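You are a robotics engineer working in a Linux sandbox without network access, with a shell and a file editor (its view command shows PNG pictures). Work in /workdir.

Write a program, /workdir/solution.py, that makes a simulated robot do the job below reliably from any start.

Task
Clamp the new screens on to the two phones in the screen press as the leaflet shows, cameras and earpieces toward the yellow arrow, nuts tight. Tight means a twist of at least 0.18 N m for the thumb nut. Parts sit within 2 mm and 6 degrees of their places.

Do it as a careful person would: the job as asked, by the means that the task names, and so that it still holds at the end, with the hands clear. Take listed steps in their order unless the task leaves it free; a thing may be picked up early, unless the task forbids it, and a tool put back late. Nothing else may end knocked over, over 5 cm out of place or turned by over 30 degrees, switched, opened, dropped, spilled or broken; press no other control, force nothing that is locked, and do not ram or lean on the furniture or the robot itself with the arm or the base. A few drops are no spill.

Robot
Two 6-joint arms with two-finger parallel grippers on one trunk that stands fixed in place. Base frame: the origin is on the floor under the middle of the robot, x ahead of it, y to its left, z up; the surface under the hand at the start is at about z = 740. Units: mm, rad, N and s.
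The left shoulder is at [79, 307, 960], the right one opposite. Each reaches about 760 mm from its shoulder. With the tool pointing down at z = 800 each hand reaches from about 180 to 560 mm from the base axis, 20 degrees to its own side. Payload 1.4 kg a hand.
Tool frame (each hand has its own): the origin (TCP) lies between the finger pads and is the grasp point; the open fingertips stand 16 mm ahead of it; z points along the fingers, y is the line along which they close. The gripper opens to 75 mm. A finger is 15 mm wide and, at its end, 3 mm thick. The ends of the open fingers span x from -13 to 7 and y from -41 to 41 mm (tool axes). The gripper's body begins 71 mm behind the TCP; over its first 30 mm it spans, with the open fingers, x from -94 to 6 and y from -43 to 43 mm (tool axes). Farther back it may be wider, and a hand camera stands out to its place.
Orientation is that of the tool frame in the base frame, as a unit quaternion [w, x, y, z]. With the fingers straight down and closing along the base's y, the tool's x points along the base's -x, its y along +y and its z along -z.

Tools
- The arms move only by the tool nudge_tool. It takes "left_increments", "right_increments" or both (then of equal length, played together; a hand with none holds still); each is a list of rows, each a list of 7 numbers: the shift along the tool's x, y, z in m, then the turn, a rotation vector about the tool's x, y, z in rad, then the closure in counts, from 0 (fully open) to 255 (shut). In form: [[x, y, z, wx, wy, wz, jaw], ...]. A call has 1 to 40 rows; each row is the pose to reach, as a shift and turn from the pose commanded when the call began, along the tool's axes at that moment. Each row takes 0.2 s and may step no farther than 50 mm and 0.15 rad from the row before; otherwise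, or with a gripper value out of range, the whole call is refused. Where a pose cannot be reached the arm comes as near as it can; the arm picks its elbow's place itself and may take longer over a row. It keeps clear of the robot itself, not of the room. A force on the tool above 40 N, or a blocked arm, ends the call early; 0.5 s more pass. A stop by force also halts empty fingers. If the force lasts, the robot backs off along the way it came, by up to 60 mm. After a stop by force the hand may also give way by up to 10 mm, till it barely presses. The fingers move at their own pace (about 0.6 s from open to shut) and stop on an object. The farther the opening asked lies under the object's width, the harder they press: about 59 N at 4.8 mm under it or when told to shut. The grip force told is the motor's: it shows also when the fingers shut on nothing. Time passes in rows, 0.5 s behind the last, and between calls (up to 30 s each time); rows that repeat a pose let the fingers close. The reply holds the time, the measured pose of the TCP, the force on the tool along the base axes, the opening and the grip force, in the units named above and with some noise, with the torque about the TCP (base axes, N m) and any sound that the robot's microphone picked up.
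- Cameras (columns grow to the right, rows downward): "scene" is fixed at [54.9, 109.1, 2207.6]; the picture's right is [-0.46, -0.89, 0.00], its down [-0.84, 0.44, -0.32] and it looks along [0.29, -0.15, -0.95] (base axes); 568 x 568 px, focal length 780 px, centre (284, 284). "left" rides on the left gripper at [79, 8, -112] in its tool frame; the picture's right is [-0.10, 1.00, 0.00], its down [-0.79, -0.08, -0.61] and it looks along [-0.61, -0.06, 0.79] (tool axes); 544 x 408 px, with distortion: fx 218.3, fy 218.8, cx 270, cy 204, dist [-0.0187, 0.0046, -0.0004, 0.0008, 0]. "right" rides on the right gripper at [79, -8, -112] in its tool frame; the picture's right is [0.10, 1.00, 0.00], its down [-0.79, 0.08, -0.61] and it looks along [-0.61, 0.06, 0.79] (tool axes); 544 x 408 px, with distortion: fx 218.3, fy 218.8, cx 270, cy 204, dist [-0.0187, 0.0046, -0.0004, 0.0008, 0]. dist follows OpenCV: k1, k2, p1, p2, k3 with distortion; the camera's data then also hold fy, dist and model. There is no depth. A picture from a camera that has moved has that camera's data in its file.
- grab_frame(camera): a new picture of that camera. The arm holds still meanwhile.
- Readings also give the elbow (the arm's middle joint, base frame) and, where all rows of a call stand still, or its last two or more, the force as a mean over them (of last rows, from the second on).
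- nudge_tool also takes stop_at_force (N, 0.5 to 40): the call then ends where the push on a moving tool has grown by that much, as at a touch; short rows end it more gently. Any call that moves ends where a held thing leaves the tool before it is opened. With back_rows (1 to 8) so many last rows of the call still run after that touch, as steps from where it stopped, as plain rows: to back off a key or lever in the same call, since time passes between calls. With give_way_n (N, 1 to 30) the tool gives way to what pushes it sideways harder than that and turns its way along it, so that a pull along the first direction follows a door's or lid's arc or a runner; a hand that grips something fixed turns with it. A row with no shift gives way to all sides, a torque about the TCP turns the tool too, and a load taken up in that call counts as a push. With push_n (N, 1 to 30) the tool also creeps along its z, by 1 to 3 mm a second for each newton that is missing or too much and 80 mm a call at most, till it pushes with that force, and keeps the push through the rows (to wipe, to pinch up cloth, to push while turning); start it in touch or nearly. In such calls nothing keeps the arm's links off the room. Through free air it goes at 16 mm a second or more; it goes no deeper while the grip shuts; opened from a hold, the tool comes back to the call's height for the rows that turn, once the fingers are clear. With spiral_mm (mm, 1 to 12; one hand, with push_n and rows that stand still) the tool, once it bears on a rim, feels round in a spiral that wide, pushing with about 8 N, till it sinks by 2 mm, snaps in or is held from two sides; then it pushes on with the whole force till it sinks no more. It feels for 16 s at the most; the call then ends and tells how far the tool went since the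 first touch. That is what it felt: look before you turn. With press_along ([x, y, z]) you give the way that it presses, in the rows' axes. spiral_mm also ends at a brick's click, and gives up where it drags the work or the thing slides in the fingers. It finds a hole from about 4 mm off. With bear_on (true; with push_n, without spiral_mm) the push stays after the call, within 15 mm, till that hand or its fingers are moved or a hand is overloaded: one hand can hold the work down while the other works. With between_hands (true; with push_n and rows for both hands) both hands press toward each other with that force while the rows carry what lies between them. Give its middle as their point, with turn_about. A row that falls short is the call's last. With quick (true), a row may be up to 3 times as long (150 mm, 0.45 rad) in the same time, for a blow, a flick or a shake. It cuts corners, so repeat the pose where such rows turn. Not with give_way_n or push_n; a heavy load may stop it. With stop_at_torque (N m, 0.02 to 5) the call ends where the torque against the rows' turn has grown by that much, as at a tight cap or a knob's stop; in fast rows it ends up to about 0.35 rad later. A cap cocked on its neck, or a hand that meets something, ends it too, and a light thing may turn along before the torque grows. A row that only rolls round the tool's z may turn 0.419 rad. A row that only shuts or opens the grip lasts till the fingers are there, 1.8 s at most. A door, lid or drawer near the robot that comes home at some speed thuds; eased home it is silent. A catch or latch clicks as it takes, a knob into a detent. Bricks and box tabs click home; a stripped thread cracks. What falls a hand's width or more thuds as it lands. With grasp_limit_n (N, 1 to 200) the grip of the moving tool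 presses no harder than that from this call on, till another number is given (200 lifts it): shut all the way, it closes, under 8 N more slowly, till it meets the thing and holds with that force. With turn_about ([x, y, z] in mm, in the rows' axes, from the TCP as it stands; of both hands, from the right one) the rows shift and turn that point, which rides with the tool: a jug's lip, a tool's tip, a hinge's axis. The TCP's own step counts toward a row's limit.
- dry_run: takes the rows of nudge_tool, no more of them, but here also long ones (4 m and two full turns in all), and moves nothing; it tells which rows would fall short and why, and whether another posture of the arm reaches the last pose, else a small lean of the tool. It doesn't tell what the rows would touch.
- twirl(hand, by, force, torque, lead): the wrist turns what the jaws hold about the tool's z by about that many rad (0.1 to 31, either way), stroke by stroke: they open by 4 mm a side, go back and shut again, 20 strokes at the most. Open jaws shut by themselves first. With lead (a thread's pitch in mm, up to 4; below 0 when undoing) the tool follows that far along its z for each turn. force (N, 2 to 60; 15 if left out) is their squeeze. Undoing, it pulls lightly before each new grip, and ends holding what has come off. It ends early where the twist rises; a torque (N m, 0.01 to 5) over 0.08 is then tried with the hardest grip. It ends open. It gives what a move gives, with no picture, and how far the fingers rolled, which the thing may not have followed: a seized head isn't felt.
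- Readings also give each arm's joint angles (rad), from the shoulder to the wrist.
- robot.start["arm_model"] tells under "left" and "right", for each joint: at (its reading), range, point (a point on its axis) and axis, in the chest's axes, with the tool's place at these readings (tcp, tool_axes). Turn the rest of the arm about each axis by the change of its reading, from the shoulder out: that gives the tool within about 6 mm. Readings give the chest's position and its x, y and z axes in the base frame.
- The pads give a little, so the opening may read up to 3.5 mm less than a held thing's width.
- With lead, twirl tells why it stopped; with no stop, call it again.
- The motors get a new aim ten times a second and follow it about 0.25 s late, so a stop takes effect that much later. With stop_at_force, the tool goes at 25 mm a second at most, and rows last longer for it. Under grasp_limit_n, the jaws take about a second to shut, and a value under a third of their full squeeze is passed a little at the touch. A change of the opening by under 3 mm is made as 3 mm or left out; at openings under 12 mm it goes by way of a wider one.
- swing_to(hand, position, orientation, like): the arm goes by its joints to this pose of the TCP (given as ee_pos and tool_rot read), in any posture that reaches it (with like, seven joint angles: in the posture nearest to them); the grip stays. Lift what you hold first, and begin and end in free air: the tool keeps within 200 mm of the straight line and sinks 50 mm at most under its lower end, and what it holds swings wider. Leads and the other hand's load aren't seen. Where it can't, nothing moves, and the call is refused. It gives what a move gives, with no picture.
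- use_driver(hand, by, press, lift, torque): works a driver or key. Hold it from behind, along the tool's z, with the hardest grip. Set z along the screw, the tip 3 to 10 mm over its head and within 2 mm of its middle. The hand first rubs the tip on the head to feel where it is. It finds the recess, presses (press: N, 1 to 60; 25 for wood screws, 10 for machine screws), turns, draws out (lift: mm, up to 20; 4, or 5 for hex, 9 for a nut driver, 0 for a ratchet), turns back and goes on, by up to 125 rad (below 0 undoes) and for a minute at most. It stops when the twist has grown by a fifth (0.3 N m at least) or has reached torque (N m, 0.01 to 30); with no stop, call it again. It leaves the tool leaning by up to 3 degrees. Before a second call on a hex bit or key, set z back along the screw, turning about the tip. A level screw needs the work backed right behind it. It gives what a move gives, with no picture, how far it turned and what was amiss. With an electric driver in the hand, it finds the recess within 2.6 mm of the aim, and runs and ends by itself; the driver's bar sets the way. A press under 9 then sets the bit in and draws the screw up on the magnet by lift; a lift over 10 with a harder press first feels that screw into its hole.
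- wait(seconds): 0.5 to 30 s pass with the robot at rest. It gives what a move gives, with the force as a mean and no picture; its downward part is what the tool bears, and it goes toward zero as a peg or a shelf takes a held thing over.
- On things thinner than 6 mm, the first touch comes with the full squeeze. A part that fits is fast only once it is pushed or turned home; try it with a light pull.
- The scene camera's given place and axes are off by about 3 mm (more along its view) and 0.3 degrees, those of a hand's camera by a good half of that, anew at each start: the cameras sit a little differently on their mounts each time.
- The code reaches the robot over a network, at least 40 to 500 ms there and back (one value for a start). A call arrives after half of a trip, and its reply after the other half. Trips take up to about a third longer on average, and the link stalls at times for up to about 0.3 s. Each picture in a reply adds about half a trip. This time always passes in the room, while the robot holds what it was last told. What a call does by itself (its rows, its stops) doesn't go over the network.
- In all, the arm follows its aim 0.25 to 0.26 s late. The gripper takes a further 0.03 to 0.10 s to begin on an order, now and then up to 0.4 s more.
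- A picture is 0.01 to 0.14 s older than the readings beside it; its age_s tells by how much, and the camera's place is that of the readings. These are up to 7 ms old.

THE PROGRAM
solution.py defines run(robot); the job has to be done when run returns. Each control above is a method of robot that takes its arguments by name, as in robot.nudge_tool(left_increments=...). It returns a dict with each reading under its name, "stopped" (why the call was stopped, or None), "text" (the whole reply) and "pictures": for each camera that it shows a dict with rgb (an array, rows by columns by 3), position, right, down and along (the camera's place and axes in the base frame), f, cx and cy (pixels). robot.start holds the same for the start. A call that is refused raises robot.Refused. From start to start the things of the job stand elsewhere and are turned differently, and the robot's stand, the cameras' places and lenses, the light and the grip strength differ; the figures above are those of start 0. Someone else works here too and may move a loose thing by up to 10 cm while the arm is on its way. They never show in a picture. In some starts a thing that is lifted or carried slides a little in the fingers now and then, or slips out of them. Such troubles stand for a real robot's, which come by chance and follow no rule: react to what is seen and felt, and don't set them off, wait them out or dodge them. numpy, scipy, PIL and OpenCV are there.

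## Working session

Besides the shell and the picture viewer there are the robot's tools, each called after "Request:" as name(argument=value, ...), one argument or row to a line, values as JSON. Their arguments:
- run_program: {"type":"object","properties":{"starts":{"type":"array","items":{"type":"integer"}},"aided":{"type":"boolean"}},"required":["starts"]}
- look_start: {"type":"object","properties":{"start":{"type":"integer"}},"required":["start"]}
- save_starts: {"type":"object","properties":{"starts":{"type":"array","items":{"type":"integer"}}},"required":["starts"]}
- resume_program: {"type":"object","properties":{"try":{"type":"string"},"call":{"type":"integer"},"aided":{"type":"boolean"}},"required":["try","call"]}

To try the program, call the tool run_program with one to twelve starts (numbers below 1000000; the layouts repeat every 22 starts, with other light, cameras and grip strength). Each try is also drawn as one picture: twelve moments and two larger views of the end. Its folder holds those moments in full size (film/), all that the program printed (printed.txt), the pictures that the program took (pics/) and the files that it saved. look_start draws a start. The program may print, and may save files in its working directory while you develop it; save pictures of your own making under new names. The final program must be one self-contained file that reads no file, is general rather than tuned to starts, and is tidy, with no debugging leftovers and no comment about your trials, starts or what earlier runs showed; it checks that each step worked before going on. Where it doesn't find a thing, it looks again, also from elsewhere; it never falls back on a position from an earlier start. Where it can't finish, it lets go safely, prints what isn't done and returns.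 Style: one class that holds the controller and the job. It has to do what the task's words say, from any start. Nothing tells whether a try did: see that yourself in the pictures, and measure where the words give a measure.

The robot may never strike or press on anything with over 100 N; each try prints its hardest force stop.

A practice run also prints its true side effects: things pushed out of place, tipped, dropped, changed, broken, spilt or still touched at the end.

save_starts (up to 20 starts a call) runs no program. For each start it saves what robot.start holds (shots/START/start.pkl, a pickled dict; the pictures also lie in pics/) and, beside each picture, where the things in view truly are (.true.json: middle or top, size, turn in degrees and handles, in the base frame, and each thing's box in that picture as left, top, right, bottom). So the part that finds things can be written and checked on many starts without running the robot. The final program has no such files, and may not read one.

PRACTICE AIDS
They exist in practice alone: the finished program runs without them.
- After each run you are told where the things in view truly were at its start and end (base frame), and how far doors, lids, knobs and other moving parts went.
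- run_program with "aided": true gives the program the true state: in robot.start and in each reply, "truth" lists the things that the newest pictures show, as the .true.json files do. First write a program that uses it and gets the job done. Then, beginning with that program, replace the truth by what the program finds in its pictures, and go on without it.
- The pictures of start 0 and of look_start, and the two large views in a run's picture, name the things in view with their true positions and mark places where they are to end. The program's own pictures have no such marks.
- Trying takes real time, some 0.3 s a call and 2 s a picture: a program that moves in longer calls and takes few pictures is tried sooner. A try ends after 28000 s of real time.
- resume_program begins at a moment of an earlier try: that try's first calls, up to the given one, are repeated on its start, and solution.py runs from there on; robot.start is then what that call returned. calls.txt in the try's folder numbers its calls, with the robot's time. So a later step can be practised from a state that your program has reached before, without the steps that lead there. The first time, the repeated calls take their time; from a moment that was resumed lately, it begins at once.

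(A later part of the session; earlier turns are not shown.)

View /workdir/v/b.png

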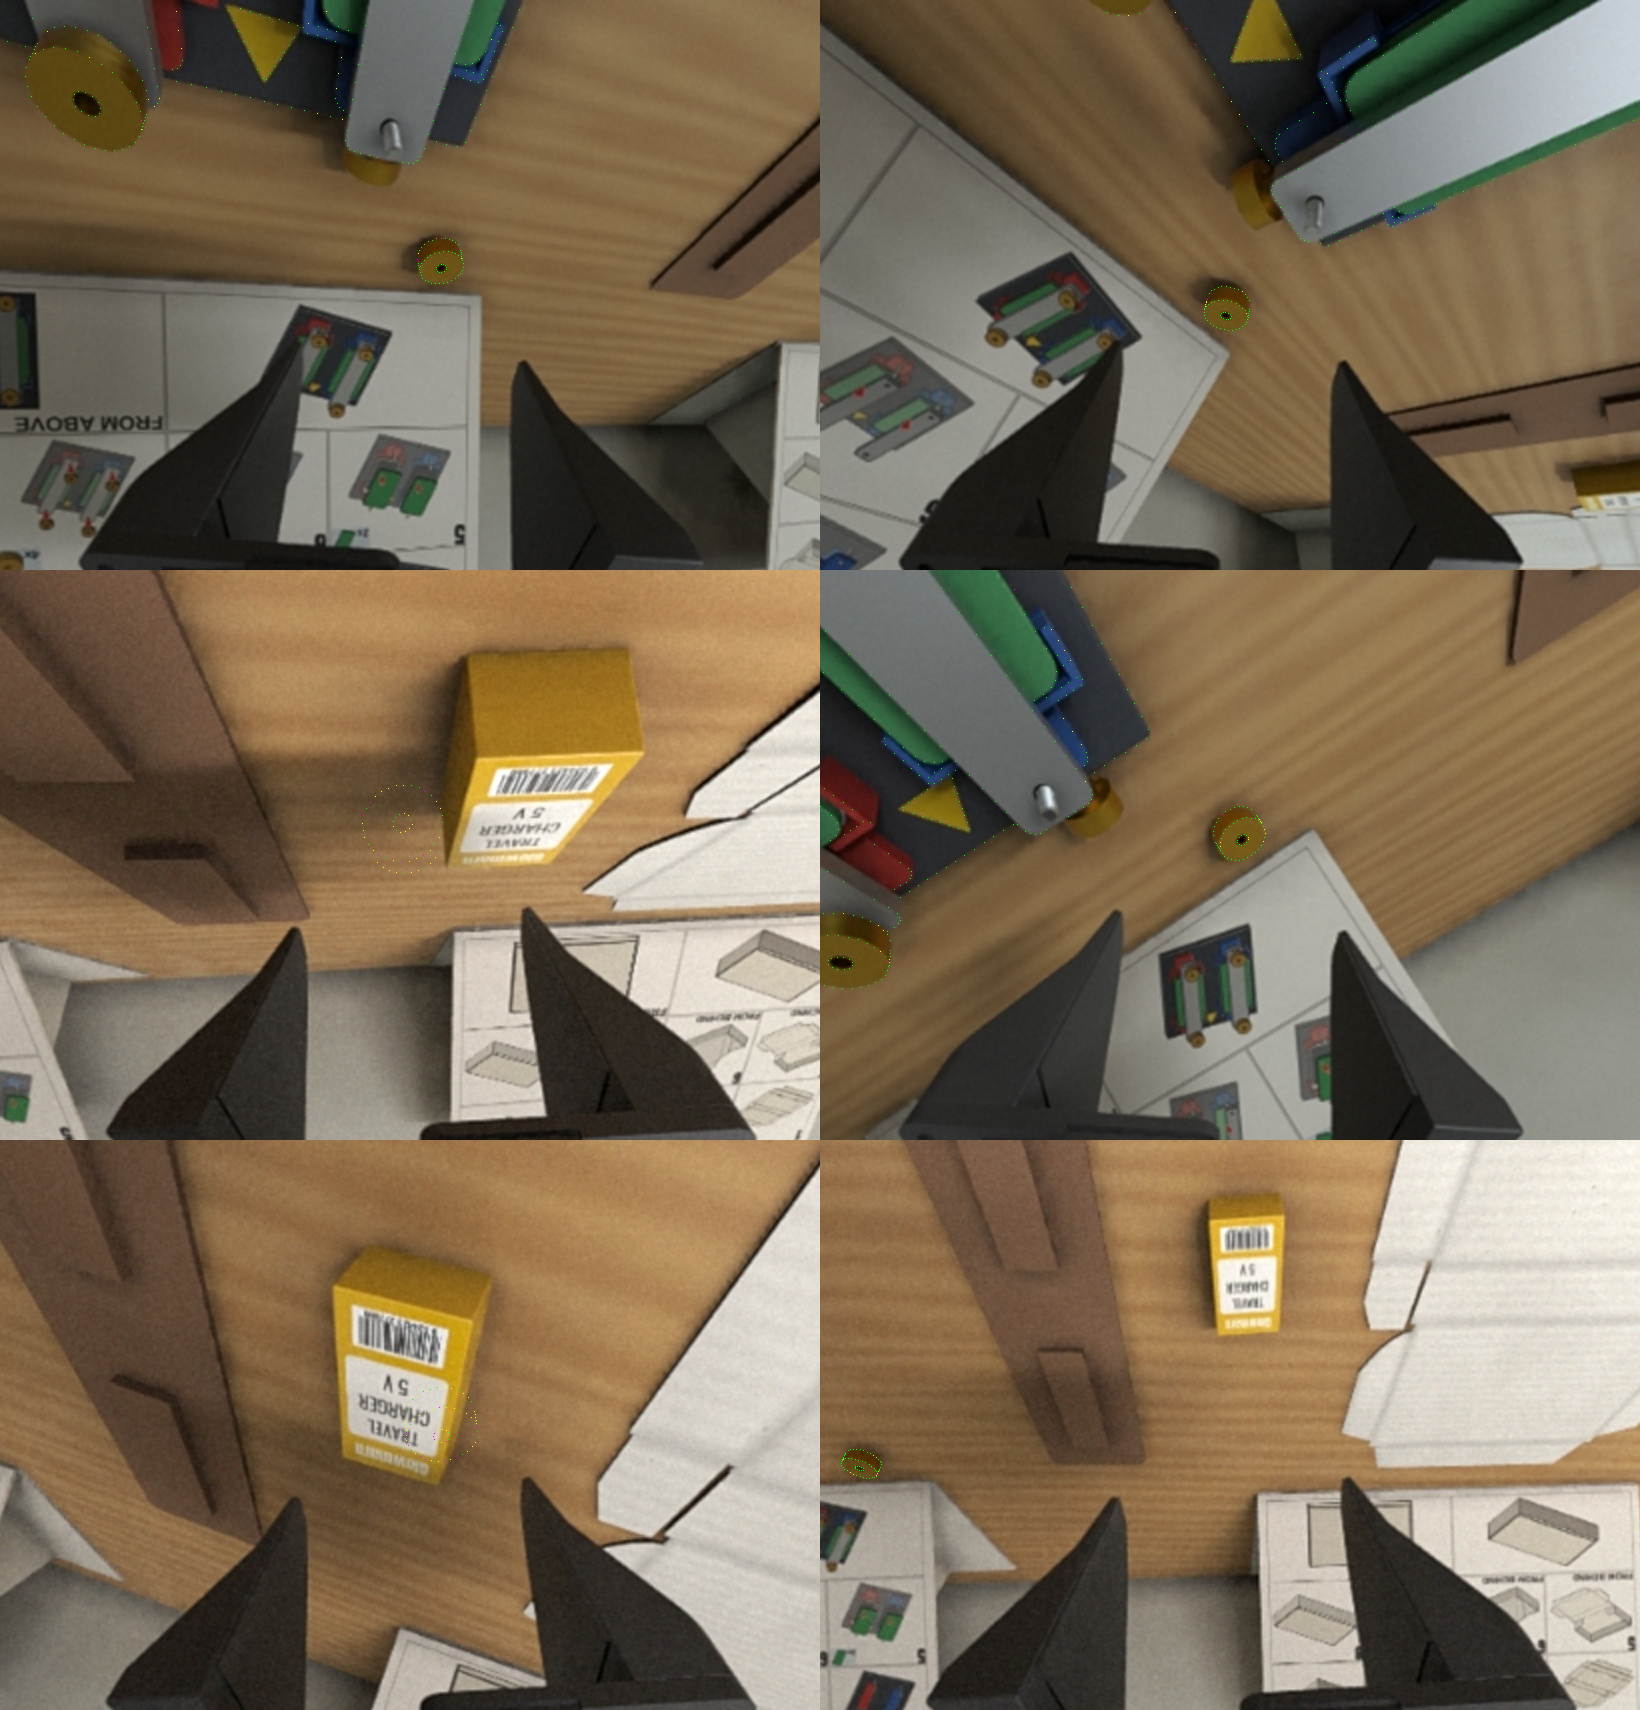

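```bash
cd /workdir && awk -F'[][]' '($2>=176 && $2<=202) || ($2>=225 && $2<=232)|| ($2>=266 && $2<=270)|| ($2>=383 && $2<=398)' runs/035_start80/dev.txt | grep -v "cand\|drive" | cut -c1-170; python3 exp/ov.py 035_start80:181,191,229,385
```

```text
[176] HITCH stopped in row 9 (right hand): the held thing left the tool; the commanded pose is now the measured one
[176] TROUBLE stopped in row 9 (right hand): the held thing left the tool; the commanded pose is now the measured one
[181]       see pre:0.72/0 redmou:0.92/1 blumou:0.84/0 redpho:0.89/0 blupho:0.97/0 
[181] DRAG white screen [ 461.7 -234.1  755.1] [ 43.3 -25. ]
[183]       see whiscr:1.00/0 pre:0.84/1 redmou:0.81/0 redpho:0.65/0 bar:0.97/0 pad:1.00/0 
[186]       see whiscr:1.00/0 redpho:0.66/1 bar:1.00/0 bar:1.00/0 pad:1.00/0 nut:0.99/0 
[186]    servo tool [-1.3  0.7 -1.3  0.3 -0.2 -0. ] 0.6
[191]       see pre:0.91/1 redmou:0.89/0 redpho:0.86/0 blumou:0.76/1 blupho:0.97/0 
[191] PICK white screen right lean 0 cost 4 [-0.   0.  16.3] at [ 504.4 -262.2  753.2]
[193]       see whiscr:0.69/25 redpho:0.86/35 blumou:0.90/1 blupho:0.91/0 nut:0.98/0 nut:0.80/0 
[193] earpiece [np.float32(-0.16515577), np.float32(1.0250447)]
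[195]       see whiscr:0.70/3 redmou:0.75/12 redpho:0.75/1M blupho:0.75/3 nut:0.85/2M nut:0.96/11M 
[195]    servo tool [  0.4   1.4 -15.   -0.1  -0.1   0.7] 18.7
[197]       see whiscr:0.71/2 redmou:0.77/5 redpho:0.86/15M blupho:0.83/5 nut:0.92/0 nut:0.92/0 
[197]    servo tool [  0.5   1.4 -14.8  -0.5  -0.    0.5] 18.5
[199]       see whiscr:0.71/2 redmou:0.76/5 redpho:0.90/13M blupho:0.91/2 nut:0.98/0 nut:0.95/0 
[199]    servo tool [  0.3   1.2 -14.1  -0.5   0.1   0.4] 17.6
[201]       see whiscr:0.73/2 redmou:0.75/4 redpho:0.87/3M blumou:0.93/1 blupho:0.96/0 nut:0.91/0 
[201]    servo tool [  0.3   1.2 -13.2  -0.4   0.    0.2] 16.4
[225]       see whiscr:0.72/1 redmou:0.95/0 redpho:0.92/0 blumou:0.92/0 blupho:0.93/0 nut:0.98/0 
[225]    servo tool [  1.    1.  -10.3  -0.8   0.2  -0.2] 12.9
[227]       see whiscr:0.76/1 redmou:0.94/0 redpho:0.93/0 blumou:0.92/0 blupho:0.99/0 nut:1.00/0 
[227]    servo tool [  1.1   1.  -10.4  -0.8   0.3  -0. ] 13.0
[229]       see whiscr:0.74/0 redmou:0.97/0 redpho:0.93/0 blumou:0.91/0 blupho:0.99/0 nut:0.88/0 
[229]    servo tool [  1.2   1.1 -10.6  -0.6   0.2   0.1] 13.2
[229] TROUBLE the right hand did not settle
[230] PICK white screen right lean 0 cost 14 [-0.   0.  16.3] at [ 505.1 -262.2  743.9]
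[232]       see whiscr:0.82/1 pre:1.00/0 redmou:0.79/0 redpho:0.87/0 blumou:0.90/0 blupho:0.93/0 
[232] earpiece [np.float32(0.12149082), np.float32(0.9305267)]
[266]       see whiscr:0.82/0 pre:1.00/0 redmou:0.90/0 redpho:0.93/0 blumou:0.94/0 blupho:0.99/0 
[266]    servo tool [ -1.4   2.8 -11.6  -0.5  -0.3   0.1] 14.5
[268]       see whiscr:0.82/0 pre:1.00/0 redmou:0.87/0 redpho:0.93/0 blumou:0.91/0 blupho:0.99/0 
[268]    servo tool [ -1.4   2.6 -11.5  -1.   -0.4   0.1] 14.3
[268] TROUBLE the right hand did not settle
[269] PICK white screen right lean 10 cost 16 [-1.8  0.  17.3] at [ 505.1 -263.   744.5]
[383]       see whiscr:1.00/1 redmou:0.81/0 redpho:0.95/0 blumou:0.86/0 blupho:0.99/0 nut:1.00/0 
[383]    servo tool [ -3.8   2.2 -13.4  -0.9  -0.4  -0.3] 16.7
[385]       see whiscr:1.00/0 redmou:0.84/0 redpho:0.97/0 blumou:0.85/0 blupho:0.97/0 nut:0.81/0 
[385]    servo tool [ -3.6   2.2 -13.4  -0.8  -0.4   0.1] 16.8
[385] TROUBLE the right hand did not settle
[386] DRAG white screen [ 505.6 -265.7  745.7] [ 43.3 -25. ]
[388]       see whiscr:0.95/2 pre:1.00/1 redmou:0.71/3 bar:1.00/1 nut:0.98/0 pad:1.00/1 
[391]       see whiscr:0.84/3 bar:1.00/0 pad:0.97/0 bar:1.00/0 
[391]    servo tool [-1.9  0.9  1.2 -0.2 -0.3 -0. ] 0.6
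[396]       see pre:0.62/1 redmou:0.92/0 redpho:0.93/0 blumou:0.99/0 blupho:1.00/0 
[396] PICK white screen right lean 20 cost 16 [-3.6  0.  17.7] at [ 548.3 -289.9  745.8]
[398]       see whiscr:1.00/0 pre:1.00/1 redmou:0.90/0 redpho:1.00/0 blumou:0.91/0 nut:0.99/0 
[398] earpiece [np.float32(-0.27555498), np.float32(-0.12029418)]
```

View /workdir/v/a.png

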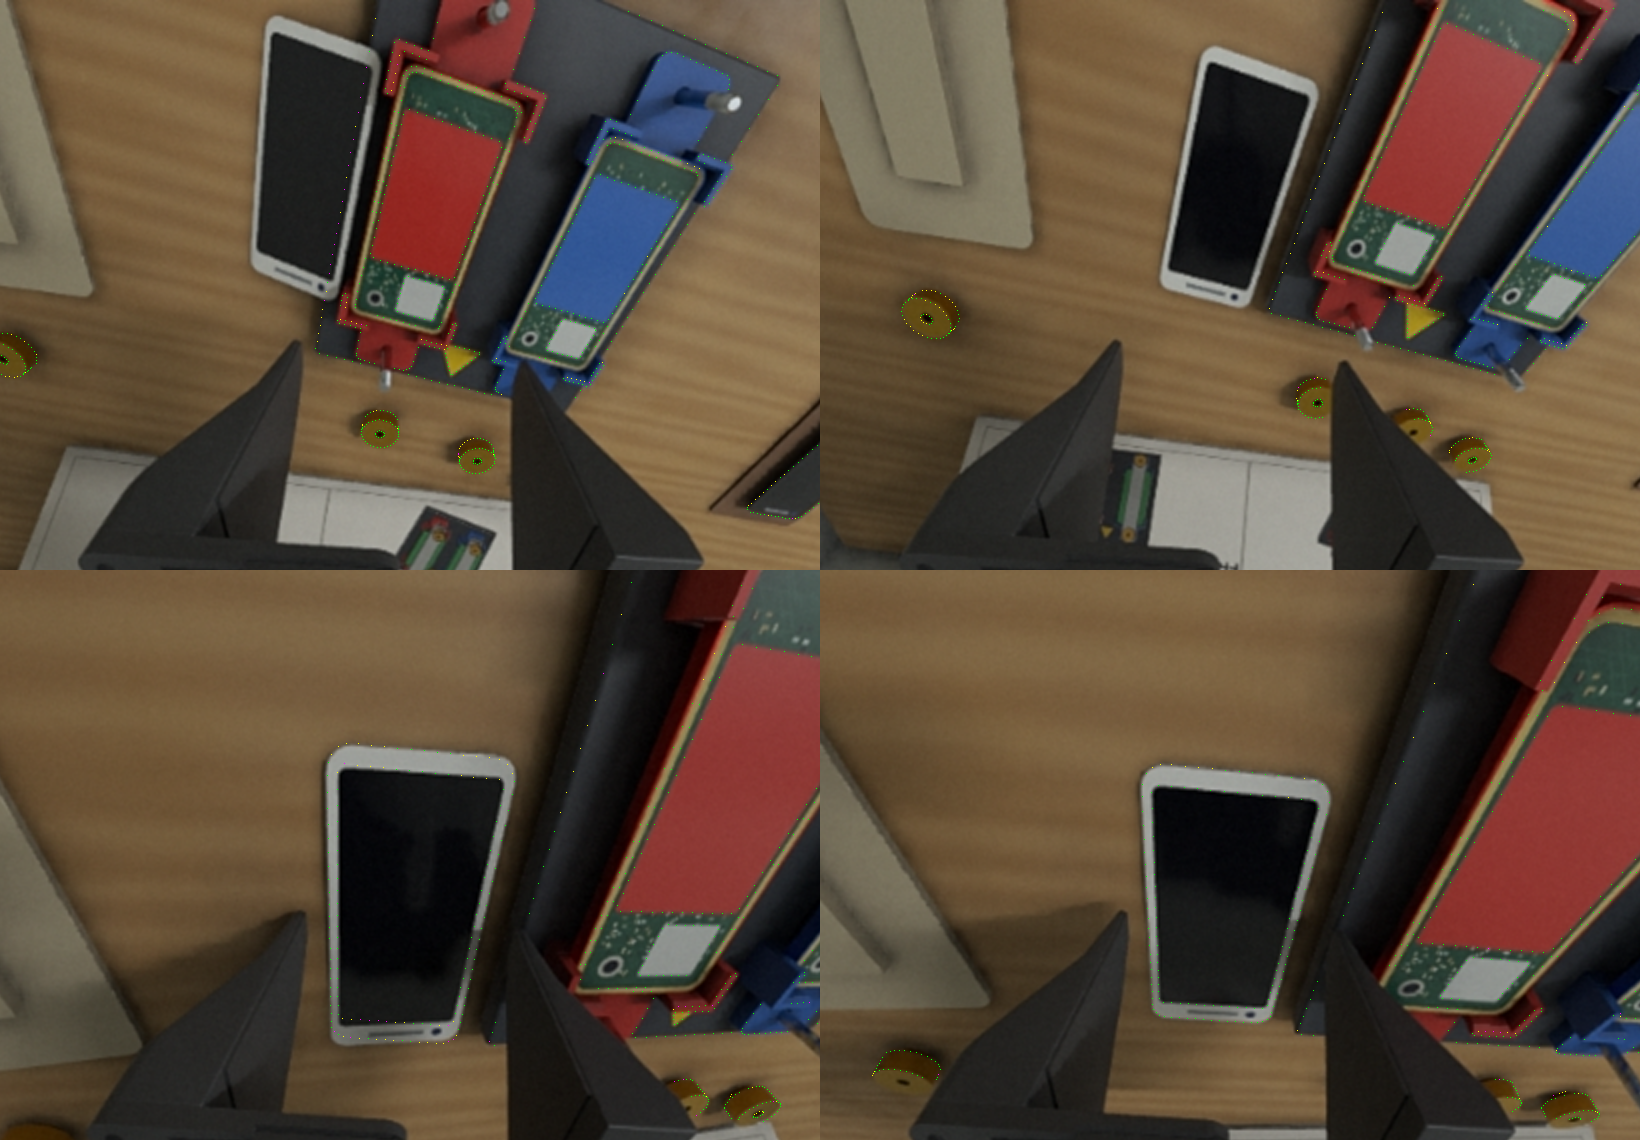

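```bash
cd /workdir && grep -E "^\[(191|29|32)\]" runs/035_start80/dev.txt | cut -c1-150 | head -24; python3 exp/srch.py 035_start80 29 32 191; grep -n "def debug" -A22 exp/dev.py | cut -c1-220
```

```text
[29]       see pre:0.98/1 whiscr:1.00/1 blumou:0.96/0 nut:0.96/0 nut:0.99/0 
[29]   cand red mould [ 435.6 -181.    32.5] [0.1 1.  0. ] 0.53 0.54 8
[29]   cand red mould [ 451.4 -242.    32.5] [-0.1 -1.   0. ] 0.54 0.63 22
[29]   cand red mould [ 511. -252.   21.] [ 0.  0. -1.] 0.94 0.88 1
[29]   cand red mould [ 442. -171.   21.] [ 0.  0. -1.] 0.54 0.76 1
[29]   cand red mould [ 481. -249.   21.] [ 0.  0. -1.] 0.69 0.82 11
[29]   cand red mould [ 403. -171.   21.] [ 0. -0. -1.] 0.48 0.69 5
[29]   cand red mould [ 541. -255.   21.] [ 0.  0. -1.] 0.89 0.57 4
[29]   cand red mould [ 451. -246.   21.] [ 0.  0. -1.] 0.54 0.65 3
[29]   cand red mould [ 511. -252.   11.] [0. 0. 1.] 0.92 0.76 2
[29]   cand red mould [ 481. -249.   11.] [0. 0. 1.] 0.67 0.55 14
[29]   cand red mould [ 432.6 -184.    43.5] [0.1 1.  0. ] 0.52 0.51 4
[29]   cand red mould [ 454.4 -242.    43.5] [-0.1 -1.   0. ] 0.54 0.66 12
[29]   cand red mould [ 508. -252.   32.] [ 0.  0. -1.] 0.89 0.80 3
[29]   cand red mould [ 436. -174.   32.] [ 0.  0. -1.] 0.53 0.75 1
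[29]   cand red mould [ 406. -174.   32.] [ 0. -0. -1.] 0.48 0.68 6
[29]   cand red mould [ 538. -255.   32.] [ 0.  0. -1.] 0.84 0.57 9
[29]   cand red mould [ 415. -246.   32.] [ 0. -0. -1.] 0.48 0.53 7
[29]   cand red mould [ 478. -249.   32.] [ 0.  0. -1.] 0.64 0.67 3
[29]   cand red mould [ 532. -252.   24.] [0. 0. 1.] 0.89 0.51 16
[29]   cand red mould [ 453.6 -187.    56.5] [0.1 1.  0. ] 0.55 0.56 23
[29]   cand red mould [ 496. -249.   45.] [ 0.  0. -1.] 0.83 0.53 13
[29]   cand red mould [ 430. -177.   45.] [ 0. -0. -1.] 0.52 0.80 6
[29]   cand red mould [ 526. -252.   45.] [ 0.  0. -1.] 0.85 0.64 24
29 red mould ([509.0, -251.0, 16.0], [-0.0, 0.2, -1.0]) 155 5s 0.88,0.52,0.9,1,169 0.76,0.48,0.9,2,8 0.66,0.37,0.5,12,89 0.53,0.32,0.6,1,33 0.44,0.30,0.5,9,153
     the red mould has fallen over where neither hand can get at it
32 red mould ([510.0, -252.0, 13.0], [-0.0, -0.2, 1.0]) 148 5s 0.93,0.57,0.9,5,14 0.92,0.51,0.9,6,166 0.58,0.30,0.6,5,94 0.54,0.31,0.6,3,33 0.50,0.25,0.5,7,157
191 white screen ([504.0, -263.0, 8.0], [-0.0, -0.3, 1.0]) 1 0s 0.82,0.71,1.0,3,17
21:    def debug(s, what, *a):
22-        if what == 'candidate': t, p, f = a; f and f.quality > .5 and s.say('  cand', t.name, p[:3, 3], p[:3, 2], f and f'{f.share:.2f} {f.quality:.2f} {f.strain:.0f}')
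23-        elif len(a) == 2 and hasattr(a[0], 'kind'): s.say(what.upper(), a[0].name, nice(pack(inv(a[1]) @ s.relate(a[0], s.press)[0])), 'F', [np.array(s.reply[h + '_wrist_force']) for h in ('right', 'left')])
24-        else: s.say(what, *a)
25-    def trace_servo(s, node, e, tol): s.say('   servo', getattr(node, 'name', 'tool'), nice(e), f'{np.abs(e / tol).max():.1f}')
26-    def track(s, view, first=()):
27-        super().track(view, first); s.view = view
28-        s.say('      see', ' '.join(f"{''.join(w[:3] for w in s.nodes[n].name.split())}:{f.quality:.2f}/{f.strain:.0f}{'M' * int(f.moved)}" for n, f in view.fits.items()), '' if view.arm.held is None else nice(pack(in
29-    def drive(s, arm, path, *a, **k):
30-        q = arm.joints
31-        try: super().drive(arm, path, *a, **k)
32-        finally: s.say('      drive', arm.name[0], len(path), 'want', np.round((path[-1] - q) * 1e3).astype(int), 'miss', np.round((arm.joints - path[-1]) * 1e3).astype(int), 'sag', np.round(arm.sag * 1e3).astype(int)
33-    def set_jaws(s, arm, o, **k):
34-        super().set_jaws(arm, o, **k); s.say('   jaws', o, s.opening(arm), s.reply[arm.name + '_grasp_force'])
35-    def pick(s, t, p):
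36-        if hasattr(s.robot, '_r') and isinstance(s.robot, Recorder): checkpoint(s)
37-        s.say('PICK', t.name, p.arm.name, f'lean {p.lean / DEG:.0f} cost {p.cost:.0f}', p.grip[:3, 3], 'at', s.pose(t)[:3, 3]); super().pick(t, p)
38-    def run_down(s, n, gap=None):
39-        if isinstance(s.robot, Recorder): checkpoint(s)
40-        s.say('TURN', n.local[:2, 3].round(), gap); super().run_down(n, gap)
41-    def drag(s, t, p): s.say('DRAG', t.name, s.pose(t)[:3, 3], p.shift[:2, 3]); super().drag(t, p)
42-    def set_down(s, a, p): s.say('DOWN', p[:3, 3].round()); super().set_down(a, p)
43-    def send(s, arm, *a, **k):
```

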